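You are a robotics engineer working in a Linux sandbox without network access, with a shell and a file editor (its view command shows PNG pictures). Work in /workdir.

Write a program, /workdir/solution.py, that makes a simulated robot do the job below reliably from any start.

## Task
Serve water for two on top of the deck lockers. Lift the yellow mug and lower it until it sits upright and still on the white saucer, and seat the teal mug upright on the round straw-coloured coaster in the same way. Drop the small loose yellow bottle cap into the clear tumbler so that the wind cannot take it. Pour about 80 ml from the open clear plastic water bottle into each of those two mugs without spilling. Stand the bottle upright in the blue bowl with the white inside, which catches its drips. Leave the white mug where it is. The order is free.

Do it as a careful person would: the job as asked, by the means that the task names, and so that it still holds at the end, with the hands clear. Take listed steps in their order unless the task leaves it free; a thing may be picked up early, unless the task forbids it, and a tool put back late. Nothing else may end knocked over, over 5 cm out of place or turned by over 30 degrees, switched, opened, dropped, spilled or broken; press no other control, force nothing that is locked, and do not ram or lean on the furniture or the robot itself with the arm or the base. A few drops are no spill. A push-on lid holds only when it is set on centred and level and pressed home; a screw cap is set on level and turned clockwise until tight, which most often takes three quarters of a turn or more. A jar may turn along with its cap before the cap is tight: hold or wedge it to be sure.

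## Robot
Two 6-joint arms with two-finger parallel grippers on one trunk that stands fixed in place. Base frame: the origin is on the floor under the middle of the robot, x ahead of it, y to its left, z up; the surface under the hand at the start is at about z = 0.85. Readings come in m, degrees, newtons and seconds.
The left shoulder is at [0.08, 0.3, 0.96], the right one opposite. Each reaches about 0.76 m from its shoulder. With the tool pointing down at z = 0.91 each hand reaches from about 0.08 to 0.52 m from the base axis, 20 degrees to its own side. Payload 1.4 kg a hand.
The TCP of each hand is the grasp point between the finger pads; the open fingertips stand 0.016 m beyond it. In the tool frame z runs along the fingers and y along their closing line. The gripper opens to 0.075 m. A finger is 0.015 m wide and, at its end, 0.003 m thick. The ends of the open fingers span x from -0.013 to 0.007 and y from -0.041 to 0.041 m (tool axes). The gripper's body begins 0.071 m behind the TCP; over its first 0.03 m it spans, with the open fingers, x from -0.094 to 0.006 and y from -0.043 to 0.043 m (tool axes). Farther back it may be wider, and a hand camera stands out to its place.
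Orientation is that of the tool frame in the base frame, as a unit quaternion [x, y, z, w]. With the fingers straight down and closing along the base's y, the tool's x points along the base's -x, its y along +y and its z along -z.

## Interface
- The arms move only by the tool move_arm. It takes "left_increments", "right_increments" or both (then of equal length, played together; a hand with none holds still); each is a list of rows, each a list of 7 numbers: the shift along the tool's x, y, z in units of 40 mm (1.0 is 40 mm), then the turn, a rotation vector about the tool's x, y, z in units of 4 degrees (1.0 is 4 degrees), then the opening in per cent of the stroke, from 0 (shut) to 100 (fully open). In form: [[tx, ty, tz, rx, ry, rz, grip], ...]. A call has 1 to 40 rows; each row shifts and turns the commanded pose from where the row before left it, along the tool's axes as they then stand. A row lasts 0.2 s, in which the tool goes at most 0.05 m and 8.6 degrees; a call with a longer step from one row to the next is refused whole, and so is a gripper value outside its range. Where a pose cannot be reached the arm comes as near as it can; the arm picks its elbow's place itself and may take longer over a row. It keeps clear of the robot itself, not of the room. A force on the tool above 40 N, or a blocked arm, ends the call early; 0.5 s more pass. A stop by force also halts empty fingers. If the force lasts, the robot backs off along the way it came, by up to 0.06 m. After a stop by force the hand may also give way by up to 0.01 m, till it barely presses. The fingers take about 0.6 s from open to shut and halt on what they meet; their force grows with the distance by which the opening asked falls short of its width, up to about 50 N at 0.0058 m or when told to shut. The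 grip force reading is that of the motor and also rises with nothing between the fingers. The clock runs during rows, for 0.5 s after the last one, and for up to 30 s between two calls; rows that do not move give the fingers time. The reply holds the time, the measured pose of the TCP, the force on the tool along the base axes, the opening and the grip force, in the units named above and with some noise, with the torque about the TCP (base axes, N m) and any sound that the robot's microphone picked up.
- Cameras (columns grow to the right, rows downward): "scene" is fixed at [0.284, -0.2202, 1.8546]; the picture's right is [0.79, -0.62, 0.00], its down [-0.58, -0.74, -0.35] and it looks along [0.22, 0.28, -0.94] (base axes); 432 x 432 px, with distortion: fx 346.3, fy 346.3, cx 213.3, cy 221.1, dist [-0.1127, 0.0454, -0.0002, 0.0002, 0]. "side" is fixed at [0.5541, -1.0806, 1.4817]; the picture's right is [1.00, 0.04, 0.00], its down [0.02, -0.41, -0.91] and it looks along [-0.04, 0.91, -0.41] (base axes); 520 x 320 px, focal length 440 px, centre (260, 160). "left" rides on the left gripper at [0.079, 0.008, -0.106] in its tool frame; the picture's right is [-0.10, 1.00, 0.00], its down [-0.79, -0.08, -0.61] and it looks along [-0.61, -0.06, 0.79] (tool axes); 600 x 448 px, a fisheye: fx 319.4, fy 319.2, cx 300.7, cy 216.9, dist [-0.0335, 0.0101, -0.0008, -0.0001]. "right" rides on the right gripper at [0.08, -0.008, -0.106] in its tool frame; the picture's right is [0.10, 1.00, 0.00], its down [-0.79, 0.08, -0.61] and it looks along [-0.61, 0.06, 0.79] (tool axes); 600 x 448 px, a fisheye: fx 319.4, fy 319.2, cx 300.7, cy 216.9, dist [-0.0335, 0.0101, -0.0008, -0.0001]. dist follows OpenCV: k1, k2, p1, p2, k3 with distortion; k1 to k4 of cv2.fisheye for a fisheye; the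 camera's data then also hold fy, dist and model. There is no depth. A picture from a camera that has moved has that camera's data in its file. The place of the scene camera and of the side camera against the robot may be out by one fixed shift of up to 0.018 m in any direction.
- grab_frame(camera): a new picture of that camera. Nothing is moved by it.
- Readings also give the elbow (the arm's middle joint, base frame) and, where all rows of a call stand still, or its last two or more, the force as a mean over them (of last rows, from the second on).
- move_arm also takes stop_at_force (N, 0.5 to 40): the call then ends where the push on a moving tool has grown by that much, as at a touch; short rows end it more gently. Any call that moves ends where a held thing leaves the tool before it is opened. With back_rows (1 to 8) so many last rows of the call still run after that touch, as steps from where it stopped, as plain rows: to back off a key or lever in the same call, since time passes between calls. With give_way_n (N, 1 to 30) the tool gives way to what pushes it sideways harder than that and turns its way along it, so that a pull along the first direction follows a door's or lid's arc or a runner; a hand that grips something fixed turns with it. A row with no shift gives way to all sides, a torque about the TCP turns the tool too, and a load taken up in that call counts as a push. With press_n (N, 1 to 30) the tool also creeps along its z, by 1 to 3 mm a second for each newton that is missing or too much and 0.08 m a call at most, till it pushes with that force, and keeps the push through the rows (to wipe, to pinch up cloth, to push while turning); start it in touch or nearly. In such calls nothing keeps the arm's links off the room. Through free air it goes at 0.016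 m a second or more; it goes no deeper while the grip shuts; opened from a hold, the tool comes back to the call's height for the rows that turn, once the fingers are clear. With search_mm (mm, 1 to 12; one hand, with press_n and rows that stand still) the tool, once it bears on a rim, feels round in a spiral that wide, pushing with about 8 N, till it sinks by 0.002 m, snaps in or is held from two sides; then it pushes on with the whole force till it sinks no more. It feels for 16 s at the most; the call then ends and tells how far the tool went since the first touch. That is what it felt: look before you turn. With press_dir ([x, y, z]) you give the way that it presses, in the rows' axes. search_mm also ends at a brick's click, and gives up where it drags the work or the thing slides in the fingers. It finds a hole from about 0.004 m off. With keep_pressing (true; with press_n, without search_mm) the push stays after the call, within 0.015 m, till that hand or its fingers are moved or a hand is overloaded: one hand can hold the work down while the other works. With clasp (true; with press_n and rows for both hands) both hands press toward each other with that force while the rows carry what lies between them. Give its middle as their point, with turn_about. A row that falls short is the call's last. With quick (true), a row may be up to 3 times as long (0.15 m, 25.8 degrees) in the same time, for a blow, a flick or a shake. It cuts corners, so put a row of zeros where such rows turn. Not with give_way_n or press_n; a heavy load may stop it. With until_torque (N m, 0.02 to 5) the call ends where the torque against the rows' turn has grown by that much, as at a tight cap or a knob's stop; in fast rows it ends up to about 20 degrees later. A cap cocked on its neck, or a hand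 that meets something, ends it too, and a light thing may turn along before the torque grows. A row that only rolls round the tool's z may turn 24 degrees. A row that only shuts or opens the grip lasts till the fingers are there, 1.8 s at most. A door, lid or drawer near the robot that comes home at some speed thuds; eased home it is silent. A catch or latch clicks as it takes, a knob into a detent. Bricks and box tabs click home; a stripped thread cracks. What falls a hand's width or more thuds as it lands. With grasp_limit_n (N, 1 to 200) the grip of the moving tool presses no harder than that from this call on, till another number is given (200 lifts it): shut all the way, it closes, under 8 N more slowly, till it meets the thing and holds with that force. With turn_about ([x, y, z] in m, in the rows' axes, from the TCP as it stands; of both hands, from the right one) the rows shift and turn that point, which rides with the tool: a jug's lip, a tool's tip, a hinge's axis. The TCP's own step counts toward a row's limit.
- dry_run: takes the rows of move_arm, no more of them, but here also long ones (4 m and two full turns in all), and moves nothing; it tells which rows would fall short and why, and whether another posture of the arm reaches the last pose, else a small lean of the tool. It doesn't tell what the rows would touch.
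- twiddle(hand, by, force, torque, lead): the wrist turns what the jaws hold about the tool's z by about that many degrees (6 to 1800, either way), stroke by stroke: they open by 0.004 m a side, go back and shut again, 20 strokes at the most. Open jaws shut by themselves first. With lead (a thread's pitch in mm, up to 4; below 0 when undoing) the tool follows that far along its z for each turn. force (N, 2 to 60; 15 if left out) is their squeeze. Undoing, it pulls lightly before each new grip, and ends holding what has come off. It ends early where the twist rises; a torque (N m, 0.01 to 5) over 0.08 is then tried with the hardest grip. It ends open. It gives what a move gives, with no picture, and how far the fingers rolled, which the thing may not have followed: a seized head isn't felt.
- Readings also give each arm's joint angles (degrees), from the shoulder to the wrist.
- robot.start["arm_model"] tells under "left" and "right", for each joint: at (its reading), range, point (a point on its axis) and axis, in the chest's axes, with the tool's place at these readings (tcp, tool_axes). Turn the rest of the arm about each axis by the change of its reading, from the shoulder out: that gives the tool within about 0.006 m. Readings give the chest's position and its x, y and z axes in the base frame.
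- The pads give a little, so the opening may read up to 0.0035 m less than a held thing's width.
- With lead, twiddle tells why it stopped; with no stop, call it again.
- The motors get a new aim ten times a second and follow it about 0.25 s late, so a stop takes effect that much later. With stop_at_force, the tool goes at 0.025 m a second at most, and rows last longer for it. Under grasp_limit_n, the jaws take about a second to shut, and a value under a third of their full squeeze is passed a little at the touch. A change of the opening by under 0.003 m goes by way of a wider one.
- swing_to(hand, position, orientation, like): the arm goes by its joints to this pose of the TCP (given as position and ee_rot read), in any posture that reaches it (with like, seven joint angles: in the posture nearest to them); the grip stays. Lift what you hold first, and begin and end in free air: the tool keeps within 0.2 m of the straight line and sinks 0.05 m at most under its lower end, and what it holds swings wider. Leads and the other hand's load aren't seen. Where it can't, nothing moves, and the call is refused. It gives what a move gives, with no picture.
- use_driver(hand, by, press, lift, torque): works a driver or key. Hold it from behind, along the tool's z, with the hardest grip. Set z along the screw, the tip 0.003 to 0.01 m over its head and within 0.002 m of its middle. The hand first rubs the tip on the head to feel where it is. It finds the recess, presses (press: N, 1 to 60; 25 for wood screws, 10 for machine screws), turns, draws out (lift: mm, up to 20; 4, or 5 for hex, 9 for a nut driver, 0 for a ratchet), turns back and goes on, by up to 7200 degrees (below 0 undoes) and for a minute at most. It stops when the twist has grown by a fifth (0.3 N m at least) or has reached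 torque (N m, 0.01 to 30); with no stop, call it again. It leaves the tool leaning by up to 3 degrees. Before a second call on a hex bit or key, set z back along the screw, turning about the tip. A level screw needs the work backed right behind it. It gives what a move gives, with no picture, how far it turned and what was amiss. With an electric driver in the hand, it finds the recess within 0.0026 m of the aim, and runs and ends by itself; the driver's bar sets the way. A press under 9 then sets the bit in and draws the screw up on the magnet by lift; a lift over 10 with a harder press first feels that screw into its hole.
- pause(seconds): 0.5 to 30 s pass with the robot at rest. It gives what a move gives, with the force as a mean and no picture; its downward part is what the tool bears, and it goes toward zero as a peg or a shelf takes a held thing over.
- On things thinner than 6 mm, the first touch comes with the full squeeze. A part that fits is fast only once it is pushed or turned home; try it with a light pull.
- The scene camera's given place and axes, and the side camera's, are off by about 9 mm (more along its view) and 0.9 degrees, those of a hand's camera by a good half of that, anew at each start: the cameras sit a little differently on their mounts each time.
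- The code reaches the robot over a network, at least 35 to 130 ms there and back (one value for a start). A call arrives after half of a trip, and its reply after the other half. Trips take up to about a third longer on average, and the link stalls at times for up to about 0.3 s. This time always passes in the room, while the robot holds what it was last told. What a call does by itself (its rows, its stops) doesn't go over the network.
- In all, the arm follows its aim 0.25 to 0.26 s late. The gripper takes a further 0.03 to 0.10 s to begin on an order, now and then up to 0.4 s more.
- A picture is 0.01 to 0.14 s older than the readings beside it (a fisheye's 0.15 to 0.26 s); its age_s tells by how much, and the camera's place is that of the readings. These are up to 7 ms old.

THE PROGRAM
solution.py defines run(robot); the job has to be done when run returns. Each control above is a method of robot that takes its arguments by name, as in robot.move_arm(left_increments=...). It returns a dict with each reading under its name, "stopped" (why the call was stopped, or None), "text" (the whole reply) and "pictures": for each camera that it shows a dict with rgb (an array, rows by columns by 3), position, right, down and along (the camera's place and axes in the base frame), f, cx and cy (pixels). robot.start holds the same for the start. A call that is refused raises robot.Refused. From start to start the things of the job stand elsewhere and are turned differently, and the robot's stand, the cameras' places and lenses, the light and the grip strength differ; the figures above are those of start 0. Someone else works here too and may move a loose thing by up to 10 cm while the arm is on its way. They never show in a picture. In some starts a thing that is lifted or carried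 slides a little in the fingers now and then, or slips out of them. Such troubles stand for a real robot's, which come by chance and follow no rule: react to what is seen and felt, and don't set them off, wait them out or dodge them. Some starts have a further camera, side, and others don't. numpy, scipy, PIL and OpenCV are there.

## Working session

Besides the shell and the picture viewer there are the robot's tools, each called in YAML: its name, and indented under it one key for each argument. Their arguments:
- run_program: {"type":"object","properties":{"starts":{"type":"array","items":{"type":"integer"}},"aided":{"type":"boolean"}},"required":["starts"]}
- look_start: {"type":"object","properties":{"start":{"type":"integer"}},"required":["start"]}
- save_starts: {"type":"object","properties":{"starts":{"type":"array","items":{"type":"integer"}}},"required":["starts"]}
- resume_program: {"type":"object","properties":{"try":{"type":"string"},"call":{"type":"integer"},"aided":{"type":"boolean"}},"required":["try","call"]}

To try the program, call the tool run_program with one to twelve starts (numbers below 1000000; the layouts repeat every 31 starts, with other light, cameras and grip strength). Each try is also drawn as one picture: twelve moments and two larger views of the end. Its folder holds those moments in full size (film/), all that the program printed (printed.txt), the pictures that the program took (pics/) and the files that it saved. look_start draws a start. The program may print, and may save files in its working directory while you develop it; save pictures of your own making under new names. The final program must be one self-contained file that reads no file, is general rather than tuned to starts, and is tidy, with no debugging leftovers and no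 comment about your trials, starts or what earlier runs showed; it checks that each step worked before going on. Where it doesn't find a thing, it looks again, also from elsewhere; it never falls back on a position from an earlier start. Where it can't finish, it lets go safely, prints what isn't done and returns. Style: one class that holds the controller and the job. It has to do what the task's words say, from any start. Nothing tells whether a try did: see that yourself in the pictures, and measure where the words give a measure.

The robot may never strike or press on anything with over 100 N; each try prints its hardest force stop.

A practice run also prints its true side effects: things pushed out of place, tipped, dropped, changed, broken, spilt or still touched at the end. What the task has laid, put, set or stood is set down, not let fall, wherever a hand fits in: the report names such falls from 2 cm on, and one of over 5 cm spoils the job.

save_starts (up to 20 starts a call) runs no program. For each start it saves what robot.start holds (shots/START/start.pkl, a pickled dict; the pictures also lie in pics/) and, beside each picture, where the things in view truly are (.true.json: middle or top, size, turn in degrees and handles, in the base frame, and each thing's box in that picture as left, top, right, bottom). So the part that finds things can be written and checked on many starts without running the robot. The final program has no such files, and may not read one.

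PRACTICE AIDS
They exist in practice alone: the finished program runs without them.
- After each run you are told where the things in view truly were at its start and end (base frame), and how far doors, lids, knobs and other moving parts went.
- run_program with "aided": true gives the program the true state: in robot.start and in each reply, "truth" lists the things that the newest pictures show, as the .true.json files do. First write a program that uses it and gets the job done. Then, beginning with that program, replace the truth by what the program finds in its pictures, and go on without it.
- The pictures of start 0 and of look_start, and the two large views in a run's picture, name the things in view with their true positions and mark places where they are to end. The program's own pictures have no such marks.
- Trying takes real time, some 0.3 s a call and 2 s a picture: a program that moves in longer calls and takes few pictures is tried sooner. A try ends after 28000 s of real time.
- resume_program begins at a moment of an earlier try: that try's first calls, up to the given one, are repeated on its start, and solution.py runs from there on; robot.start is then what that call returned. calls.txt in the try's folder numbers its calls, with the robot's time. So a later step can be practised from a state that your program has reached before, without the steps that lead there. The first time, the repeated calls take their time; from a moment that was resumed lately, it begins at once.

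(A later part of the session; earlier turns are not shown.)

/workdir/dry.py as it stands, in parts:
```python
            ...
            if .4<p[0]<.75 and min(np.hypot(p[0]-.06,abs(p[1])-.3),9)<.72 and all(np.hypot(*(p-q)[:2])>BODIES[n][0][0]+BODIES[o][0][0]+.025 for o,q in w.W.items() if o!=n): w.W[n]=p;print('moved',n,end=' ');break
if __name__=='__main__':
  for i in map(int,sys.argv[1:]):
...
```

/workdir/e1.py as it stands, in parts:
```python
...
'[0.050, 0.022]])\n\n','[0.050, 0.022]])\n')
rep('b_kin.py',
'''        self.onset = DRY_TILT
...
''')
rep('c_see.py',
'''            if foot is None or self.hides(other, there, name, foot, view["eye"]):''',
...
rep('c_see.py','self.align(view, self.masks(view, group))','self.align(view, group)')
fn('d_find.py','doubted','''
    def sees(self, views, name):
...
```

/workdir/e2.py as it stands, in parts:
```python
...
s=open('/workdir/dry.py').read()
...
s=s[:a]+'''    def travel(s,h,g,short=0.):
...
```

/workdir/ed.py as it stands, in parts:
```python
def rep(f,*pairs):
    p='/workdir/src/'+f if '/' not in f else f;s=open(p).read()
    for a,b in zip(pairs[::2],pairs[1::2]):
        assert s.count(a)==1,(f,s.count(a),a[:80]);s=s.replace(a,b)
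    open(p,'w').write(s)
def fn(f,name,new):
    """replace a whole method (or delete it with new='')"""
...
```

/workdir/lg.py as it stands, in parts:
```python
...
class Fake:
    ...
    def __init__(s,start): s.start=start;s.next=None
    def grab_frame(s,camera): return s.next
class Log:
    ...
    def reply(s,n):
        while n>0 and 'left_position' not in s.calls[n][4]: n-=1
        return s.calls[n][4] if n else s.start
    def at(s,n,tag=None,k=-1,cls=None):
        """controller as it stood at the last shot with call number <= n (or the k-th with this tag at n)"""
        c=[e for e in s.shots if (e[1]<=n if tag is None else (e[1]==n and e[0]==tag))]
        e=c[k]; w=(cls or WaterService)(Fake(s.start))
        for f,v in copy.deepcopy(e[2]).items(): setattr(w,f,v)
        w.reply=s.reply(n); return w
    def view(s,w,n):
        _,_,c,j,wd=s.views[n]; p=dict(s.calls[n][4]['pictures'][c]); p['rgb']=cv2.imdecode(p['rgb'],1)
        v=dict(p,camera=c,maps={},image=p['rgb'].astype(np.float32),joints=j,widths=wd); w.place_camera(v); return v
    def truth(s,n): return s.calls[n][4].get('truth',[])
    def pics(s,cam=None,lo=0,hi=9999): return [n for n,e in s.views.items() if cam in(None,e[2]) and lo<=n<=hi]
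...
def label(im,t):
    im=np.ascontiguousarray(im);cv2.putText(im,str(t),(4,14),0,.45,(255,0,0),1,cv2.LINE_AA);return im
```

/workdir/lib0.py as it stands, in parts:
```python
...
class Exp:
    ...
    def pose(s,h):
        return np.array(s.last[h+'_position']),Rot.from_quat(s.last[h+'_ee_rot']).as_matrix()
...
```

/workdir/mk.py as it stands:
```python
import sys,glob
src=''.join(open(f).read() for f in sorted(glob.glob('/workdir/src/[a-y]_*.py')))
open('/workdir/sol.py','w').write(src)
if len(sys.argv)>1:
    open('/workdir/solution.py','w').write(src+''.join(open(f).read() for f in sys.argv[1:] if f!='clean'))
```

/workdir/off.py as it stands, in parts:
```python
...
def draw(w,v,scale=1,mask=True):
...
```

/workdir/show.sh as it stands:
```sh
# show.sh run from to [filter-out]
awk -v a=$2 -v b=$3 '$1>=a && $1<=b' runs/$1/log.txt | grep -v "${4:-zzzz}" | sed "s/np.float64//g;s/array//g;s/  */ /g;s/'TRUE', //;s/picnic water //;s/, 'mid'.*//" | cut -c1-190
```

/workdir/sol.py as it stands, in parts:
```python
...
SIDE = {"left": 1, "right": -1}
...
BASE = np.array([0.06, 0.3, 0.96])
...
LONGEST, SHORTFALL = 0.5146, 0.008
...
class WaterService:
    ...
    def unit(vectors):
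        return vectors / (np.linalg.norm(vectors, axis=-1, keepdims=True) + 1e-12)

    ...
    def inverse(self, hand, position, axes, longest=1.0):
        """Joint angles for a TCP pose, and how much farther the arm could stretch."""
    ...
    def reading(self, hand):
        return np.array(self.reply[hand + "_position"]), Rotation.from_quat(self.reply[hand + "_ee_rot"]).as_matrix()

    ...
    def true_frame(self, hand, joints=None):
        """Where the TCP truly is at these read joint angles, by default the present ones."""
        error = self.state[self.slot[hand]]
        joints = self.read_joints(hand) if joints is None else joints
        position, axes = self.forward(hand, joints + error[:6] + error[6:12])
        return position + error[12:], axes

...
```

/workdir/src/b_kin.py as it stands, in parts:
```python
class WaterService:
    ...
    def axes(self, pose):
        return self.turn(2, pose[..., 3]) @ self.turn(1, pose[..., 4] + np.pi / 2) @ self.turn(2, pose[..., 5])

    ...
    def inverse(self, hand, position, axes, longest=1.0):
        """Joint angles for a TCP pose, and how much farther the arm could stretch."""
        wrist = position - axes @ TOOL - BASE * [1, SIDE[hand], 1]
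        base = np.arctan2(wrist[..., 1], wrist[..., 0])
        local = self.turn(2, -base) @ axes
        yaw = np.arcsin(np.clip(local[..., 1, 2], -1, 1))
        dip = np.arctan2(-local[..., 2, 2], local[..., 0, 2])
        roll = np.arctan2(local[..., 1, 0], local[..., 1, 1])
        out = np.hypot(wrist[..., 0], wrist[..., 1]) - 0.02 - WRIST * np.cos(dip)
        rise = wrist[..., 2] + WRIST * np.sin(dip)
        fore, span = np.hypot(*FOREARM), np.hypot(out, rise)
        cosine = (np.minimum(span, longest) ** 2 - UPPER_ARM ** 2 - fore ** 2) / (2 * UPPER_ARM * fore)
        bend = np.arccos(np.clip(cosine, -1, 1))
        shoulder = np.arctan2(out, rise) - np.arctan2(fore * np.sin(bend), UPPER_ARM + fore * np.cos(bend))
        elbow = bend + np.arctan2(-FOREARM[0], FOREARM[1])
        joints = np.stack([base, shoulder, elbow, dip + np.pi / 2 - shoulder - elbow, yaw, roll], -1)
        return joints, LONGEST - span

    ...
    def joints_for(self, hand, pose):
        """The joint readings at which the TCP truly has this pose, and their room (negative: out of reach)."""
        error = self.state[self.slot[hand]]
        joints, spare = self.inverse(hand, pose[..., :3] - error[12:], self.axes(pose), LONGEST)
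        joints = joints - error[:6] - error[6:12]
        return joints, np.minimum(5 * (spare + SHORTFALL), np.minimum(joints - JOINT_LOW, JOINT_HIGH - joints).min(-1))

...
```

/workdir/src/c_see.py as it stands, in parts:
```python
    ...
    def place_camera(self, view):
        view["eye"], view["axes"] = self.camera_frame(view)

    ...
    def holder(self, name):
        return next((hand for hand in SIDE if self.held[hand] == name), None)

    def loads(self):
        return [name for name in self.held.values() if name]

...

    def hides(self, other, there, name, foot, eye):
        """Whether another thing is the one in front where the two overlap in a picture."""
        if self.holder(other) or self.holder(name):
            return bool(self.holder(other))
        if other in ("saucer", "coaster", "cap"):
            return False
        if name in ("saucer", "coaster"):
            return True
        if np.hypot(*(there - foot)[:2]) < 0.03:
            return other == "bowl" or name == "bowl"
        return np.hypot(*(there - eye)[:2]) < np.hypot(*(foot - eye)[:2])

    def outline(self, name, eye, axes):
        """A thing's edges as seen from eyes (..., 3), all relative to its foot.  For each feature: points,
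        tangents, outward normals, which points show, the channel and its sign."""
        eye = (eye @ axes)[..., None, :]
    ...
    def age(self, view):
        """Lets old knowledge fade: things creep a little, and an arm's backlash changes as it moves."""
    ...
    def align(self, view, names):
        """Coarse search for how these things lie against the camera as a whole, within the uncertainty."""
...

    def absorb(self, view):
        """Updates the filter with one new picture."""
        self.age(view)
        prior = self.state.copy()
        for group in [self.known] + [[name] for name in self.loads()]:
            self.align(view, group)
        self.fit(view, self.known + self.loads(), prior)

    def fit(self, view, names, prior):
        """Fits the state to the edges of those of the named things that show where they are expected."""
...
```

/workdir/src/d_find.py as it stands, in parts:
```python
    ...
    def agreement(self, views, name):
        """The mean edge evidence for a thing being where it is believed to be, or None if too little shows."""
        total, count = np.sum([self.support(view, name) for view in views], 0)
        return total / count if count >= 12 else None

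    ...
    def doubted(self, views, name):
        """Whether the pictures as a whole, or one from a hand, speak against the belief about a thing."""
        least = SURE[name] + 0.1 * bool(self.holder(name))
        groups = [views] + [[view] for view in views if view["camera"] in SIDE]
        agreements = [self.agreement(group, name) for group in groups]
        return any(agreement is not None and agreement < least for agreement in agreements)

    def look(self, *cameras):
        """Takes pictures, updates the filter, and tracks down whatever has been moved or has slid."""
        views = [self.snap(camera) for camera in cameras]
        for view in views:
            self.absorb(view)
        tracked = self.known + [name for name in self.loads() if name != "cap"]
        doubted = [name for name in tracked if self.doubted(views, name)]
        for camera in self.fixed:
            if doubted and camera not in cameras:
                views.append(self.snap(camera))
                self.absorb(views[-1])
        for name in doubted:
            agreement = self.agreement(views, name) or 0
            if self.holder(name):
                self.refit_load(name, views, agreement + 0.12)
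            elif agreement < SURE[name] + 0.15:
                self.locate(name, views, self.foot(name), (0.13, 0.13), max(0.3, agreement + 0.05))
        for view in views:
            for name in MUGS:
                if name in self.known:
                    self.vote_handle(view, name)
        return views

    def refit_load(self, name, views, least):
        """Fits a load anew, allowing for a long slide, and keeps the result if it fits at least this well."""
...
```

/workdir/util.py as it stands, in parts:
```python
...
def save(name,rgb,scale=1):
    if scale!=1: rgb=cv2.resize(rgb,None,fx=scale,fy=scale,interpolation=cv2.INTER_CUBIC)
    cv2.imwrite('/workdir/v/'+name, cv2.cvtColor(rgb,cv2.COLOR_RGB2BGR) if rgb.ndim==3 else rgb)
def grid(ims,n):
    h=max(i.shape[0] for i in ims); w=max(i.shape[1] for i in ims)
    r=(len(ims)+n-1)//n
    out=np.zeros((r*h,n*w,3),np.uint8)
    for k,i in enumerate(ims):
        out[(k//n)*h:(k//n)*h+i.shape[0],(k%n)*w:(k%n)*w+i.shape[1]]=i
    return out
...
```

```bash
cd /workdir && grep -a -n '!!' runs/009_start24/log.txt | awk '{print $1,$2,$3,$5,$6,$7,$8,$9,$10,$11}' | uniq -f2 | cut -c1-100; bash show.sh 009_start24 196 216 'plan_\|  -> \[(\|settle\|-> None' | cut -c1-170 | head -40
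```

```text
105: 71 120.3 RuntimeError('the left arm stopped: stopped in row
192:127 197.1 !! is no way to set the teal
422:179 272.6 !! is no place to fill the yellow
737:203 353.8 !! teal mug was not found')  
813:250 429.1 !! bottle does not reach the yellow mug')
971:330 531.9 !! is no way to set the yellow
1108:418 660.8 !! is in the way of the yellow
1133:431 687.5 !! left arm has no free way') 
196 349.4 survey
198 349.4 travel right [ 354.9 -244.1 1118.4 12.1 65.4 2.7]
203 353.8 refit_load teal mug . 0.6271979079927716
203 353.8 look left coa90 bot72 tea83
203 353.8 look right bow97 sau99 yel37 coa81 bot72 whi70 tum39 tea16
203 353.8 look scene bow92 bot72 whi91 tum99 tea66
203 353.8 look side bow84 sau99 yel74 coa90 bot33 whi83 tum94 tea62
203 353.8 load teal mug foot [514.2 -8.5 19.1] tilt [-0.1 -1.1] inhand [ 64.4 -34.8 47.8] [-45.3 -0.8 -35. ] W 2.6 w 7.4 ('mug', [0.529, -0.025, 0.914], 'tilt', 1, [0.87,
203 353.8 things bow [ 471.1 -239.3] sau [633.3 209.3] yel [565.3 355.6] coa [630.6 -44.7] bot [449.2 -87.8] whi [ 698.3 -322. ] tum [433.7 246.4]
203 353.8 fill teal mug
203 353.8 !! RuntimeError('the teal mug was not found')
203 353.8 recover
203 353.8 travel right [ 232.3 -543.5 1098.7 -53.3 59.3 2.2]
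204 362.0 survey
206 362.0 travel right [ 354.9 -244.1 1118.4 12.1 65.4 2.7]
211 366.9 refit_load teal mug . 0.6456178606124151
211 366.9 look left coa92 bot72 tea85
211 366.9 look right bow97 sau99 yel37 coa79 bot71 whi64 tum28 tea20
211 366.9 look scene bow92 bot72 whi91 tum99 tea65
211 366.9 look side bow84 sau99 yel74 coa90 bot34 whi82 tum94 tea62
211 366.9 load teal mug foot [514.1 -8.2 19.6] tilt [-0.1 -1.2] inhand [ 64.5 -34.7 47.6] [-45.4 -0.9 -35. ] W 2.6 w 7.4 ('mug', [0.529, -0.025, 0.915], 'tilt', 1, [0.87,
211 366.9 things bow [ 471.1 -239.3] sau [633.1 209.2] yel [565.4 355.6] coa [630.4 -44.6] bot [449.2 -87.7] whi [ 698.3 -322. ] tum [433.7 246.4]
211 366.9 fill teal mug
211 366.9 !! RuntimeError('the teal mug was not found')
211 366.9 recover
211 366.9 travel right [ 232.1 -543.3 1098.9 -53.6 59.3 2. ]
212 375.1 survey
214 375.1 travel right [ 354.9 -244.1 1118.5 12. 65.4 2.6]
```

```bash
cd /workdir && for s in 0 1 12; do echo == $s; grep -a '!!' runs/009_start$s/log.txt | awk '{print $1,$2,$5,$6,$7,$8,$9,$10,$11}' | uniq | cut -c1-100; done
```

```text
== 0
59 110.5 is no way to set the teal
107 173.6 is no way to set the teal
402 527.4 right hand does not come to rest')
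428 569.8 right hand does not come to rest')
454 611.5 right hand does not come to rest')
475 646.9 is no way to set the yellow
489 675.0 is no way to set the yellow
493 675.0 left arm has no free way') 
516 715.5 left hand does not come to rest')
== 1
243 347.3 bottle is not over its place') 
272 400.1 bottle is not over its place') 
326 487.2 is no way to set the teal
374 566.3 is no way to set the teal
424 641.5 is no way to set the teal
429 647.3 left arm has no free way') 
435 658.9 left arm has no free way') 
441 670.4 left arm has no free way') 
== 12
56 109.2 is no way to set the teal
202 351.6 teal mug has moved')   
228 407.2 teal mug has moved')   
415 643.3 bottle is not over its place') 
447 700.8 bottle is not over its place') 
```

```bash
cd /workdir && bash show.sh 009_start0 489 516 'plan_pl\|  -> \[(\|-> None' | cut -c1-170 | head -60; echo; bash show.sh 009_start12 186 202 'plan_pl\|  -> \[(\|-> None' | cut -c1-170 | head -40
```

```text
489 675.0 locate tumbler True [616.3 187.4 850. ] [654.7 87.7 850. ]
489 675.0 look left bow-6 sau7 coa-18 tea-9 tum-8 yel71 bot21
489 675.0 look scene coa79 whi96 tea59 yel69 bot53
489 675.0 look side bow92 whi76 tea89 bot82
489 675.0 load yellow mug foot [648.1 86.8 39.7] tilt [-0.8 -0. ] inhand [ 64.9 -33. 54.2] [-41.9 -2.9 -39. ] W 3.5 w 6.6 ('mug', [0.635, 0.077, 0.922], 'tilt', 0, [0.878
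489 675.0 load bottle foot [ 689. -210.3 117.4] tilt [-5.1 -0.9] inhand [84.4 0.6 19.1] [-55.5 -0.4 -14.3] W 3.0 w 58.2 ('bottle', [0.672, -0.21, 1.074], 'tilt', 5, [0.96
489 675.0 -> [(-0.33680122204758906), (-0.032500016063451764)]
489 675.0 !! RuntimeError('there is no way to set the yellow mug down there')
489 675.0 !! RuntimeError('there is no way to set the yellow mug down there')
489 675.0 !! RuntimeError('there is no way to set the yellow mug down there')
489 675.0 recover
489 675.0 survey
493 675.0 look left sau94 coa89 tea51 yel91 bot45
493 675.0 look right bot34
493 675.0 load yellow mug foot [646.8 89.9 28.6] tilt [ 0.2 -1. ] inhand [ 61.3 -32.8 56.5] [-41.4 -2.9 -39.5] W 3.5 w 6.6 ('mug', [0.635, 0.077, 0.922], 'tilt', 0, [0.87
493 675.0 load bottle foot [ 688.8 -211. 117.1] tilt [-4.6 -0.7] inhand [84.6 0.2 19.1] [-55.6 -0.4 -13.9] W 3.0 w 58.2 ('bottle', [0.672, -0.21, 1.074], 'tilt', 5, [0.96
493 675.0 things bow [ 676.8 -215. ] sau [697. 223.] coa [638.6 -36.8] whi [ 708.3 -339.9] tea [643.6 -37.8] tum [654.7 87.7]
493 675.0 seat yellow mug
493 675.0 -> [(0.08919773289588773), (0.029078000664710998)]
493 675.0 pick yellow mug [697. 223. 859.] None
493 675.0 place left .
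493 675.0 -> [(0.08919773289588773), (0.029078000664710998)]
493 675.0 -> [(0.08919773289588773), (0.029078000664710998)]
493 675.0 travel left [693.3 259.8 978.6 5.1 43.5 -4. ]
493 675.0 !! RuntimeError('the left arm has no free way')
493 675.0 !! RuntimeError('the left arm has no free way')
493 675.0 !! RuntimeError('the left arm has no free way')
493 675.0 recover
493 675.0 survey
499 675.0 refit_load bottle . 0.7296981175338165
499 675.0 look left sau85 coa82 tea54 yel90 bot36
499 675.0 look right bot34
499 675.0 look scene coa79 whi96 tea58 yel75 bot50
499 675.0 look side bow92 whi76 tea90 bot83
499 675.0 load yellow mug foot [646.9 88.9 24.4] tilt [ 0.9 -1.1] inhand [ 61.9 -32.9 58.2] [-41.7 -2.8 -39.2] W 3.5 w 6.6 ('mug', [0.635, 0.077, 0.921], 'tilt', 0, [0.87
499 675.0 load bottle foot [ 688.7 -210.8 117.1] tilt [-4.7 -0.9] inhand [84.5 0.4 19.2] [-55.5 -0.5 -14.1] W 3.0 w 58.2 ('bottle', [0.672, -0.21, 1.074], 'tilt', 5, [0.9
499 675.0 locate tumbler True [654.6 87.6 850. ] [450.2 221.4 850. ]
499 675.0 things bow [ 676.8 -214.9] sau [697. 222.9] coa [638.8 -36.7] whi [ 708.3 -339.7] tea [643.8 -37.3] tum [450.2 221.4]
499 675.0 set_aside left
499 675.0 -> [(-0.5952814012783199), (0.025428730994462967)]
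499 675.0 place left .
499 675.0 -> [(-0.5952814012783199), (0.025428730994462967)]
499 675.0 -> [(-0.5952814012783199), (0.025428730994462967)]
499 675.0 travel left [648.5 123.1 960.3 -34.1 43.1 -3.8]
502 675.0 look left sau91 coa87 tea52 yel87 bot43
502 675.0 look scene coa80 whi96 tea58 tum99 yel75 bot49
502 675.0 look side bow92 whi76 tea90 bot84
502 675.0 load yellow mug foot [647.1 89.1 24.2] tilt [ 0.8 -0.8] inhand [ 61.6 -33.1 58. ] [-41.6 -2.6 -39.3] W 3.5 w 6.6 ('mug', [0.635, 0.077, 0.921], 'tilt', 0, [0.87
502 675.0 load bottle foot [ 688.7 -210.8 116.9] tilt [-4.7 -0.9] inhand [84.6 0.3 19.2] [-55.5 -0.5 -14.1] W 3.0 w 58.2 ('bottle', [0.672, -0.21, 1.073], 'tilt', 5, [0.9
502 675.0 -> [(-0.5952814012783199), (0.025970283895730972)]
502 675.0 travel left [648.8 122.9 960. -34.1 43.3 -3.5]
506 697.9 locate teal mug False [643.8 -37.3 855.1] [643.8 -37.3 855.1]
506 697.9 look left sau98 coa66 tea3 yel6 bot32
506 697.9 look scene coa78 whi96 tea57 tum99 yel73 bot49
506 697.9 look side bow92 whi76 yel35 bot83
506 697.9 load yellow mug foot [633. 92.9 9.8] tilt [ 0.5 -0.4] inhand [ 56.7 -32.7 57.2] [-41.3 -2.4 -39.6] W 3.5 w 6.5 ('mug', [0.615, 0.08, 0.915], 'tilt', 0, [0.871, 
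506 697.9 load bottle foot [ 688.7 -210.4 116.6] tilt [-4.6 -1. ] inhand [84.5 0.5 19.4] [-55.6 -0.5 -14. ] W 3.0 w 58.2 ('bottle', [0.672, -0.21, 1.073], 'tilt', 5, [0.9
506 697.9 -> [(-0.6301879863182065), (0.02605121210217476)]
508 704.1 settle left [-0.6 0.5 -5.4] -> [-1.4 0. -0.1] 1 trim [ 0.1 0.1 -1.1 0.7 -0.6 0.1]
511 704.1 look left sau96 yel81 bot64

188 318.1 look right coa67 tea71 bot46
188 318.1 load bottle foot [456.2 -49.4 17.9] tilt [1.2 0.6] inhand [86. -0.3 17.5] [-55.6 0. -13.7] W 3.8 w 58.0 ('bottle', [0.458, -0.047, 0.973], 'tilt', 1, [0.866, 1.
188 318.1 plan_pour teal mug [684.8 -59.7 857.4] . 0.01
188 318.1 -> [([ 40.4, 117.4, 2.2]), ([ 674.6, -6.8, 1041.1, -46.4, 27. , -119.1]), '.']
188 318.1 travel right [ 738.9 -156.6 984. 40.4 13.8 0. ]
191 322.9 look scene bow90 sau99 coa84 whi97 tum99 tea52 yel57 bot33
191 322.9 look right yel84 bot58
191 322.9 load bottle foot [ 641.6 -143.3 79.4] tilt [ 0.6 -1.7] inhand [86.4 -0.4 16.9] [-55.6 -0.1 -14. ] W 3.8 w 58.0 ('bottle', [0.643, -0.142, 1.032], 'tilt', 0, [0.
191 322.9 travel right [ 739.8 -155.8 984.2 40.4 14.1 -0.1]
193 328.9 settle right [ 1.1 -1.1 6.2] -> [ 0.2 -0.6 0.7] 1 trim [ 0.1 0.1 0.6 -0. -0.2 -0.2]
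193 328.9 travel left [ 674.6 -6.8 1041.1 -46.4 27. -119.1]
196 335.4 look left coa85 tea66 bot70
196 335.4 look right tea79 bot67
196 335.4 load bottle foot [ 739. -165. 45.9] tilt [-0.2 1.4] inhand [87.4 -1.1 16. ] [-55.8 0.6 -13.2] W 3.8 w 58.0 ('bottle', [0.738, -0.157, 0.998], 'tilt', 1, [0.891,
197 342.3 settle right [-0.5 0.6 -0.4] -> [-0.5 0.6 -0.4] 0 trim [ 0.1 0.1 0.6 -0. -0.2 -0.2]
201 342.3 locate teal mug False [684.6 -60.3 857.2] [684.6 -60.3 857.2]
201 342.3 refit_load bottle . 0.6100617700512126
201 342.3 look right coa76 tea44 bot49
201 342.3 look left coa1 tea-5 bot-4
201 342.3 look scene bow91 sau98 coa86 whi97 tum99 tea51 yel57 bot70
201 342.3 look side bow97 sau99 tea70 yel74 bot85
201 342.3 load bottle foot [ 785.1 -239.9 64. ] tilt [-26.8 43.4] inhand [86.4 0.2 22.1] [-54.7 -0.3 -17.1] W 3.8 w 58.0 ('bottle', [0.738, -0.158, 0.961], 'tilt', 64, [0
202 351.6 !! RuntimeError('the teal mug has moved')
202 351.6 recover
202 351.6 travel left [ 229.4 556.4 1123.2 57.9 50.7 5.9]
```

```bash
cd /workdir && cat > t.py <<'E'
from lg import *
for r,n,h in [('009_start12',106,'right'),('009_start12',144,'left'),('009_start24',68,'left'),('009_start24',391,'left'),('009_start1',65,'left'),('009_start0',159,'right'),('009_start0',502,'left'),('008_start2',113,'left')]:
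    L=Log(r); w=L.at(n,'after'); e=w.state[w.slot[h]]; p,B=w.true_frame(h); pr,Br=w.reading(h)
    u=w.unit(p[:2]-BASE[:2]*[1,SIDE[h]])
    print(r,n,h,'shift.u %.1f'%(u@e[12:14]*1000),'model spare %.1f'%(1000*w.inverse(h,p-e[12:],B)[1]),'est-true spare %.1f'%(1000*w.inverse(h,p,B)[1]),'readxy pred %.1f'%(1000*w.inverse(h,np.r_[pr[:2],p[2]],B)[1]),np.degrees(e[:6]),e[12:]*1000)
E
OMP_NUM_THREADS=1 python t.py | cut -c1-200; cat ed.py; cat dry.py | head -70
```

```text
009_start12 106 right shift.u 6.4 model spare 0.3 est-true spare -4.7 readxy pred -6.0 [ 0.5  0.8 -0.5  2.8 -2.7  0.9] [ 6.4  1.3 -2.4]
009_start12 144 left shift.u -12.9 model spare -1.2 est-true spare 12.3 readxy pred 8.0 [-1.1 -0.5 -0.3 -2.7  2.7  3.3] [-11.8  -6.4  -4.4]
009_start24 68 left shift.u 6.9 model spare 0.3 est-true spare -4.3 readxy pred -4.3 [ 1.   0.3 -0.1  2.3 -0.6 -0.6] [ 8.   0.4 -4.6]
009_start24 391 left shift.u 4.5 model spare 0.2 est-true spare -0.5 readxy pred -11.2 [ 1.   0.9 -1.6  3.7 -0.6 -0.7] [ 4.6  0.9 -6.9]
009_start1 65 left shift.u 8.2 model spare -0.6 est-true spare -7.6 readxy pred -1.7 [-0.5  0.2 -0.5  0.4  0.3 -2. ] [ 7.1 -4.1 -2.1]
009_start0 159 right shift.u 0.5 model spare -0.3 est-true spare -0.6 readxy pred 4.8 [ 0.1  0.2  0.3 -1.6 -0.9  0.6] [ 1.8 -2.3 -0.2]
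009_start0 502 left shift.u -0.4 model spare 0.5 est-true spare 2.0 readxy pred 3.5 [ 0.3  0.4 -0.8 -1.5 -0.7 -2.9] [-1.6 -4.  -2.4]
008_start2 113 left shift.u -2.0 model spare 1.4 est-true spare 4.7 readxy pred 7.1 [ 0.2  0.2 -0.8 -0.8  0.3 -0.1] [-1.3  2.8 -3. ]
def rep(f,*pairs):
    p='/workdir/src/'+f if '/' not in f else f;s=open(p).read()
    for a,b in zip(pairs[::2],pairs[1::2]):
        assert s.count(a)==1,(f,s.count(a),a[:80]);s=s.replace(a,b)
    open(p,'w').write(s)
def fn(f,name,new):
    """replace a whole method (or delete it with new='')"""
    import re
    p='/workdir/src/'+f;s=open(p).read()
    m=re.search(r'(    @staticmethod\n)?    def %s\(.*?\n(?=\n    (def |@|# ---)|\n\ndef |\n?\Z)'%name,s,re.S)
    assert m,name
    s=s[:m.start()]+(new.strip('\n')+'\n' if new else '')+s[m.end()+(0 if new else 1):]
    open(p,'w').write(s)
"""kinematic dry test of the planner on all layouts"""
import sys,time,traceback
from off import *
class Kin:
    class Refused(Exception): pass
    def __init__(s,start): s.start=start;s.r=dict(start);s.t=0;s.rows=0
    def move_arm(s,**k):
        for h in SIDE:
            if h+'_increments' in k:
                p=np.array(s.r[h+'_position']);R=Rotation.from_quat(s.r[h+'_ee_rot'])
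                for row in k[h+'_increments']:
                    assert np.linalg.norm(row[:3])*.04<.05 and np.linalg.norm(row[3:6])*4<8.6
                    p=p+R.apply(np.array(row[:3])*.04);R=R*Rotation.from_rotvec(np.radians(row[3:6])*4);s.t+=.2
                s.t+=.6;wd=row[6]*.00075
                if wd==0: wd={200:.006,15:.029,45:.06}[s.lim[h] if 'grasp_limit_n' not in k else k['grasp_limit_n']]
                if 'grasp_limit_n' in k:s.lim[h]=k['grasp_limit_n']
                s.r=dict(s.r,**{h+'_position':p,h+'_ee_rot':R.as_quat(),h+'_width':wd,'t':s.t,'stopped':None,'text':''})
        return s.r
    lim={}
def why(w,hand,p):
    S,room=w.arm_spheres(hand,p,w.own_spheres(hand));ob=w.obstacles(hand)
    g=w.gaps(S[:,None],ob);i=g.argmin();g2=w.gaps(S[:,None],w.obstacles())
    print('   ',p[:3]*1000,np.degrees(p[3:]),'room %.1f'%np.degrees(room),np.degrees(w.joints_for(hand,p)[0]),'gap',i,S[i]*1000,'%.1f'%(g[i]*1000),'w/o arm %.1f'%(g2.min()*1000))
class Dry(WaterService):
    def sag(s,h,j): return 0*j+1e-9
    def snap(s,c): return {'camera':c}
    def calibrate_mount(s,v): return True
    def look(s,*c): return [{}]*len(c)
    def agreement(s,v,n): return 1
    def age(s,v): pass
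    def survey(s):
        if not s.known:
            for n in s.W: s.put(n,s.W[n])
            s.handle=dict(s.Y)
        for h in SIDE:
            if not s.held[h]: s.travel(h,s.polar(h,*LOOKOUTS[0][h]))
    def trickle(s,n,p): s.tilt(n,p,np.radians([70,80,90]))
    def measure(s,v,n): return 80
    def pick(s,n,g,*a):
        if s.holder(n): return s.holder(n)
        h=super().pick(n,g,*a);p=s.true_pose(h);s.log.append(f'{n[:3]}:{h[0]} p{np.degrees(p[4]):.0f}');return h
    def place(s,h,g):
        n=s.held[h];super().place(h,g)
        if not s.seated(n): s.log.append('@%.2f,%.2f'%tuple(s.foot(n)[:2]))
    def travel(s,h,g,short=0.):
        s.real=True
        try: super().travel(h,g,short)
        except RuntimeError:
            import inspect
            print('   in',[f.function for f in inspect.stack()[1:4]],s.held);why(s,h,s.true_pose(h));why(s,h,g);raise
        finally: s.real=False
    real=False
    def route(s,h,*a):
        P=super().route(h,*a)
        if s.real and P is not None:
            G=s.clearance(h,P,s.own_spheres(h),s.obstacles(h));s.gap=min(s.gap,G[20:60].min())
            if s.held[h] not in(None,'cap'):
                z=(P[:,:3]+s.axes(P)@s.load_frame(h)[0])[:,2].max()-TOP
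                if z>(.105 if s.held[h]=='bottle' else .06): s.log.append('^%.0f'%(z*1000))
        return P
    def plan_pour(s,n,f,l,m):
        r=super().plan_pour(n,f,l,m)
        if m<.01 and r: s.log.append('pour(%.0f,%.0f,%.0fmm)'%(np.degrees(r[0][0]-s.bearing('right',f)),np.degrees(r[0][1]-r[0][0])-90,r[0][2]*1000))
        return r
def perturb(w,i):
    g=np.random.default_rng(i)
    for h in SIDE: w.state[w.slot[h]]=w.spread[w.slot[h]]*g.standard_normal(15).clip(-2,2)*np.r_[[.9]*6,[0]*6,[.3]*3]
    if i>=62:
        n=g.choice(list(w.W))
        for _ in range(200):
```

```bash
cd /workdir && cp -r src bak/src_009 && cat > e.py <<'E'
from ed import *
rep('b_kin.py','''        joints, spare = self.inverse(hand, pose[..., :3] - error[12:], self.axes(pose), LONGEST)
''','''        outward = self.unit(pose[..., :2] - BASE[:2] * [1, SIDE[hand]])
        longest = LONGEST - np.maximum(0, outward @ error[12:14] + 0.003)
        joints, spare = self.inverse(hand, pose[..., :3] - error[12:], self.axes(pose), longest)
''','return joints, LONGEST - span','return joints, longest - span',
'''"""The joint readings at which the TCP truly has this pose, and their room (negative: out of reach)."""''',
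'''"""The joint readings at which the TCP truly has this pose, and their room (negative: out of reach).
        Neither the arm as it is read nor the arm as it truly stands may be stretched out."""''')
fn('c_see.py','absorb','''
    def absorb(self, view):
        """Updates the filter with one new picture: first the standing things, which fix the camera, then the loads."""
        self.age(view)
        for group in [self.known] + [[name] for name in self.loads()]:
            prior = self.state.copy()
            self.align(view, group)
            self.fit(view, group, prior)
''')
fn('c_see.py','hides','''
    def hides(self, other, there, name, foot, eye):
        """Whether another thing spoils this one's outline where they overlap: it is in front, or shows through."""
        if name in ("bottle", "tumbler"):
            return True
        if self.holder(other) or self.holder(name):
            return bool(self.holder(other))
        if other in ("saucer", "coaster", "cap"):
            return False
        if name in ("saucer", "coaster"):
            return True
        if np.hypot(*(there - foot)[:2]) < 0.03:
            return name == "bowl"
        return np.hypot(*(there - eye)[:2]) < np.hypot(*(foot - eye)[:2])
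''')
rep('d_find.py','self.refit_load(name, views, agreement + 0.12)','self.refit_load(name, views, max(0.5, agreement + 0.2))')
E
python e.py && python mk.py && cat > rl.py <<'E'
"""replay every look of a run from its logged prior state with the present code; print those that differ/doubt"""
from lg import *
import time
class Rep(WaterService):
    def snap(s,c):
        k=[n for n in s.todo if s.L.views[n][2]==c]
        if not k: raise KeyError(c)
        s.todo.remove(k[0]); return s.L.view(s,k[0])
def line(w,V): return ' | '.join(v['camera'][:2]+' '+' '.join('%s%d'%(n[:3],100*a) for n in w.known+w.loads() if (a:=w.agreement([v],n)) is not None) for v in V)
def replay(run,lo=0,hi=9999,show=False):
    L=Log(run); S=L.shots; bad=tot=0
    for i,e in enumerate(S):
        if e[0]!='before' or not lo<=e[1]<=hi: continue
        a=next((x for x in S[i+1:] if x[0]=='after'),None)
        if a is None: break
        ns=L.pics(None,e[1]+1,a[1])
        w=Rep(Fake(L.start)); w.L=L; w.todo=list(ns)
        for f,v in copy.deepcopy(e[2]).items(): setattr(w,f,v)
        w.reply=L.reply(e[1]); V=[w.snap(L.views[n][2]) for n in ns]
        for v in V: w.absorb(v)
        for v in V: w.place_camera(v)
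        d=[n for n in w.known+w.loads() if w.doubted(V,n) and not(n=='cap' and w.holder(n))]; tot+=1; bad+=bool(d)
        if d or show: print(run,ns,d,line(w,V)[:230],flush=True)
    print(run,bad,'of',tot)
if __name__=='__main__':
    replay(sys.argv[1],*map(int,sys.argv[2:]))
E
export OMP_NUM_THREADS=1; (time python rl.py 009_start12 > r12.txt) 2>&1 | grep real & python rl.py 009_start0 > r0.txt; wait; cut -c11-230 r0.txt | head -40; cut -c12-230 r12.txt | head -40
```

```text
real	2m28.952s
 [44, 45, 46] ['bowl', 'yellow mug'] ri bow8 sau79 yel26 tea78 coa92 bot87 tum52 | sc bow89 sau99 yel59 tea44 coa89 bot55 whi97 tum99 | si bow83 sau99 yel52 tea63 coa94 bot73 whi73 tum36
 [74, 75, 76] ['yellow mug'] ri yel22 coa92 tea68 | sc bow89 sau99 yel58 coa89 bot56 whi97 tum99 tea61 | si bow83 sau99 yel51 coa94 bot72 whi74 tea38
 [89, 90, 91] ['yellow mug'] ri yel33 coa94 tum64 tea70 | sc bow89 sau99 yel57 coa89 bot55 whi97 tum99 tea61 | si bow83 sau99 yel52 coa94 bot72 whi74 tum58 tea58
 [99, 100, 101] ['yellow mug'] ri yel20 coa92 tum63 tea54 | sc bow89 sau99 yel58 coa89 bot55 whi97 tum99 tea60 | si bow83 sau99 yel51 coa94 bot72 whi74 tea61
 [117, 118, 119] ['yellow mug'] ri yel32 coa94 tum74 tea71 | sc bow89 sau99 yel58 coa89 bot55 whi97 tum99 tea64 | si bow83 sau99 yel53 coa94 bot73 whi74 tea43
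 [123, 124, 125] ['yellow mug'] ri yel33 coa91 tea68 | sc bow89 sau99 yel58 coa90 bot55 whi97 tum99 tea65 | si bow84 sau99 yel53 coa94 bot73 whi75 tea38
 [130, 131, 132] ['yellow mug', 'tumbler'] ri yel18 coa92 tum34 tea62 | sc bow89 sau99 yel57 coa89 bot55 whi97 tum99 tea63 | si bow84 sau99 yel52 coa94 bot73 whi74 tum58 tea59
 [133, 134, 135] ['yellow mug'] ri yel29 coa94 tum58 tea74 | sc bow89 sau99 yel57 coa89 bot55 whi97 tum99 tea62 | si bow83 sau99 yel52 coa94 bot72 whi74 tum59 tea59
 [143, 144, 145] ['yellow mug'] ri yel25 coa92 tea54 | sc bow89 sau99 yel58 coa89 bot55 whi97 tum99 tea59 | si bow83 sau99 yel52 coa94 bot74 whi75 tea69
 [152, 153, 154] ['yellow mug'] ri yel26 coa93 tum55 tea72 | sc bow89 sau99 yel58 coa89 bot56 whi97 tum99 tea62 | si bow84 sau99 yel53 coa94 bot73 whi74 tea43
 [174, 175] ['bowl'] ri bow26 sau96 yel59 tea61 | sc bow89 sau99 yel58 bot54 whi96 tum99 tea54
 [230, 231] ['bottle'] sc bow89 sau99 coa78 whi96 tum99 tea57 yel63 bot53 | ri tea77 yel74 bot24
 [410, 411] ['bottle'] ri bot30 | sc coa74 whi96 tum99 tea67 yel64 bot54
 [436, 437] ['bottle'] ri bot31 | sc sau99 whi96 yel93 bot53
 [478, 479, 480, 481] ['bottle'] le sau96 yel86 | ri bot28 | sc sau99 coa76 whi96 tea56 yel75 bot49 | si bow93 whi76 tea87 yel98 bot81
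 [483, 484, 485] ['bowl', 'tumbler'] le bow-9 sau96 tea45 yel94 bot39 | sc sau99 coa80 whi96 tea59 tum2 yel73 bot47 | si bow92 whi76 tea81 tum0 bot83
 [487, 488, 489] ['bowl', 'coaster', 'teal mug', 'tumbler', 'bottle'] le bow-11 coa-23 tea-10 tum-42 yel70 bot9 | sc coa79 whi96 tea59 yel69 bot53 | si bow92 whi76 tea86 bot80
 [504, 505, 506] ['saucer', 'teal mug', 'bottle'] le sau2 tea24 yel78 bot14 | sc coa78 whi96 tea57 tum99 yel73 bot49 | si bow92 whi76 yel35 bot81
 [513] ['bowl'] le bow3 sau96 tea54 yel84 bot63
 [519, 520, 521, 522] ['bowl', 'bottle'] le bow10 sau96 tea60 yel81 bot59 | ri bot26 | sc coa79 whi96 tea58 tum99 yel74 bot51 | si bow93 whi76 tea89 bot83
 [523, 524, 525] ['bowl'] le bow1 sau96 tea59 yel84 bot62 | sc coa79 whi96 tea58 tum99 yel74 bot49 | si bow93 whi77 tea88 bot84
 [527, 528, 529] ['bowl'] le bow0 sau97 tea61 yel80 bot64 | sc coa78 whi96 tea58 tum99 yel74 bot51 | si bow92 whi77 tea88 bot84
 [543, 544, 545] ['bowl'] le bow3 sau91 tea48 yel84 bot54 | sc coa79 whi96 tea57 tum99 yel70 bot50 | si bow92 whi77 tea82 bot84
 23 of 93
 [30, 31] ['bowl'] le bow34 sau98 yel82 tea62 coa80 bot97 whi67 tum95 cap91 | sc bow92 sau99 yel60 tea45 coa93 bot36 whi98 tum99
 [42, 43] ['bowl'] le bow-2 sau90 yel80 tea64 coa86 bot70 whi75 | sc bow92 sau99 yel60 tea40 coa93 bot36 whi98 tum99
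 [49, 50, 51] ['teal mug'] le tea33 bot56 | sc bow92 sau99 yel61 tea29 coa93 bot36 whi98 tum99 | si bow98 sau99 yel64 tea54 coa93 bot63 tum56
 [82, 83, 84, 85] ['teal mug'] le sau99 bot66 tea23 | sc bow92 sau99 yel61 coa93 bot35 whi98 tum99 tea34 | ri sau94 bot57 tea82 | si bow98 sau99 yel63 coa93 bot64 tum62 tea56
 [130, 131, 132] ['yellow mug'] le sau49 yel2 | sc bow92 sau99 yel74 coa86 bot35 whi98 tum99 tea52 | si bow98 sau99 yel70 coa82 bot63 tum52 tea70
 [146, 147, 148] ['saucer', 'coaster', 'white mug', 'yellow mug'] le sau-9 coa2 whi-3 tea35 yel18 | sc bow92 sau99 coa85 bot35 whi98 tea52 yel67 | si bow98 sau99 coa83 bot63 tea70 yel85
 [156, 157, 158] ['bowl'] le bow-9 sau80 bot98 yel47 | sc bow92 sau99 coa85 bot36 whi98 tum99 tea53 yel56 | si bow98 sau99 coa82 bot63 tea70 yel88
 [173, 174, 175] ['bottle'] ri bot-24 tea70 yel84 | sc bow92 sau99 coa86 bot37 whi98 tum99 tea54 yel54 | si bow98 sau99 coa83 bot63 tum52 tea70 yel83
 [195, 196] ['teal mug'] le coa74 tea24 bot55 | ri tea36 bot69
 [198, 199, 200, 201] ['coaster', 'teal mug', 'bottle'] ri coa77 tea43 bot41 | le coa1 tea-3 bot-4 | sc bow91 sau98 coa86 whi97 tum99 tea52 yel57 bot86 | si bow97 sau99 tea68 yel74
 [207, 208, 209, 210] ['yellow mug'] le bow68 sau99 whi67 tum98 yel10 | ri tea60 bot45 | sc bow91 sau99 coa84 whi98 tum99 tea49 yel-8 bot25 | si bow97 sau99 tum51 yel10
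 [224, 225, 226, 227] ['coaster', 'teal mug', 'bottle'] ri bow71 coa71 tea32 bot60 | le coa1 tea-3 bot-2 | sc bow90 sau98 whi98 tum99 tea53 yel54 bot95 | si bow97 sau98 tum48 tea62 yel77 bot80
 [326, 327, 328] ['bottle'] le coa82 tea67 yel71 bot-12 | sc bow80 sau99 whi98 tum99 tea52 yel60 bot77 | si bow97 sau99 yel81 bot71
 [343, 344] ['coaster', 'white mug', 'teal mug', 'yellow mug', 'bottle'] ri tea49 yel68 bot41 | le coa-17 whi-13 tea-1 yel5 bot0
 [395, 396, 397, 398] ['bottle'] ri tea66 bot21 | sc bow90 sau99 coa77 whi98 tum99 tea56 yel66 | le bow97 whi73 tea73 bot16 | si bow97 sau99 coa81 tum52 tea67 yel85 bot30
 [402, 403, 404, 405] ['bottle'] ri tea64 bot26 | sc bow91 sau99 coa77 whi98 tum99 tea56 yel67 | le bow96 whi70 tea69 bot26 | si bow97 sau99 coa81 tum53 tea68 yel85
 [409, 410, 411, 412] ['bottle'] ri tea83 bot23 | sc bow90 sau99 coa84 whi98 tum99 tea56 yel69 | le bow96 whi72 tea68 bot30 | si bow97 sau99 coa81 tum52 tea68 yel85
 [420, 421] ['bottle'] le bow49 sau98 whi70 tum97 yel86 bot16 | ri tea86 bot76
 [427, 428, 429, 430] ['bowl', 'coaster', 'white mug', 'teal mug', 'yellow mug', 'bottle'] ri bow31 sau43 coa14 whi25 tea7 yel24 bot51 | sc bow92 sau99 coa77 whi98 tum99 tea56 yel58 | le bow86 whi76 bot21 | si bow90 sau
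 [434, 435, 436, 437] ['white mug'] ri sau35 coa38 whi16 tea37 bot48 | sc bow92 sau99 coa77 whi98 tum99 tea56 yel57 | le bow93 whi77 bot55 | si bow93 sau99 coa81 tum53 tea67 yel84
 [452, 453, 454, 455] ['bottle'] le bow56 sau98 whi67 tum95 yel85 bot6 | ri tea84 bot80 | sc bow91 sau99 coa78 whi98 tum99 tea56 yel60 | si bow97 sau99 coa82 tum51 tea68 yel84
 [457, 458, 459] ['bottle'] ri tea77 | sc sau99 coa78 whi98 tum99 tea56 yel59 | si bow97 sau99 coa81 tum53 tea68 yel84
 [461, 462, 463, 464] ['white mug', 'bottle'] ri bow66 sau99 coa80 whi32 tea69 yel69 bot-6 | sc bow91 sau99 coa77 whi98 tum99 tea55 yel58 | le bow75 bot4 | si bow85 sau99 coa81 tum54 tea67 yel84 bot2
 [466, 467, 468, 469] ['bowl', 'saucer', 'coaster', 'white mug', 'teal mug', 'yellow mug', 'bottle'] ri bow19 sau1 coa22 whi6 tea8 yel14 bot11 | sc bow92 sau99 coa78 whi98 tum99 tea56 yel58 | le bow97 bot40 | si bow85 s
 [472, 473, 474, 475] ['white mug', 'bottle'] ri bow66 sau88 coa61 whi5 tea60 yel70 bot22 | sc bow91 sau99 coa77 whi98 tum99 tea56 yel58 | le bow98 bot13 | si bow97 sau99 coa81 tum54 tea68 yel84 bot13
 25 of 73
```

```bash
cd /workdir && cat > t.py <<'E'
from lg import *
L=Log('009_start12')
ims=[]
for n,m in ((195,194),(199,197),(146,145),(344,342)):
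    w=L.at(m,'before'); v=L.view(w,n); ims.append(label(draw(w,v,1),n))
    print(n,np.degrees(v['joints']['left']),np.degrees(w.wanted['left']),v['position']*1000,v['age_s'],L.reply(n)['left_wrist_force'])
save('a.png',grid(ims,2))
for n in (190,199,203,205,207,210,225): print(n,[(t['centre'],t['yaw']) for t in L.truth(n) if t['name']=='mug'] if L.calls[n][2]=='grab_frame' else L.calls[n][2])
E
OMP_NUM_THREADS=1 python t.py | cut -c1-250
```

```text
195 [ -15.1   67.2   21.3   36.8  -29.  -107.3] [ -15.2   65.7   23.1   35.1  -29.4 -107.6] [ 586.4   20.  1104.9] 0.193 [6.2, -0.3, 1.2]
199 [ -15.1   67.9   21.7   36.3  -28.9 -107.2] [ -15.2   65.7   23.1   35.1  -29.4 -107.6] [ 586.1   19.8 1105.3] 0.194 [7.4, -1.9, -0.5]
146 [-10.4  34.9  72.6  36.2  -3.7  -4.5] [-10.6  35.5  70.   37.   -3.9  -4.2] [453.6 222.7 979.3] 0.172 [-3.3, 1.6, -6.9]
344 [  1.9  57.   35.6  59.7 -59.8 -70.9] [  1.8  56.8  37.2  59.  -60.3 -70.5] [ 512.1  206.2 1126. ] 0.174 [-1.5, 1.2, -0.5]
190 [([0.7, -0.064, 0.899], -28.0), ([0.529, 0.084, 0.894], 118.0), ([0.739, -0.32, 0.894], 0.0)]
199 [([0.7, -0.064, 0.899], -28.0), ([0.529, 0.084, 0.894], 118.0), ([0.739, -0.32, 0.894], 0.0)]
203 move_arm
205 [([0.7, -0.064, 0.899], -28.0), ([0.532, 0.088, 0.894], 141.0), ([0.739, -0.32, 0.894], 0.0)]
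207 [([0.7, -0.064, 0.899], -28.0), ([0.532, 0.088, 0.894], 141.0), ([0.739, -0.32, 0.894], 0.0)]
210 [([0.7, -0.064, 0.899], -28.0), ([0.532, 0.088, 0.894], 141.0), ([0.739, -0.32, 0.894], 0.0)]
225 [([0.7, -0.064, 0.899], -28.0), ([0.532, 0.088, 0.894], 141.0), ([0.739, -0.32, 0.894], 0.0)]
```

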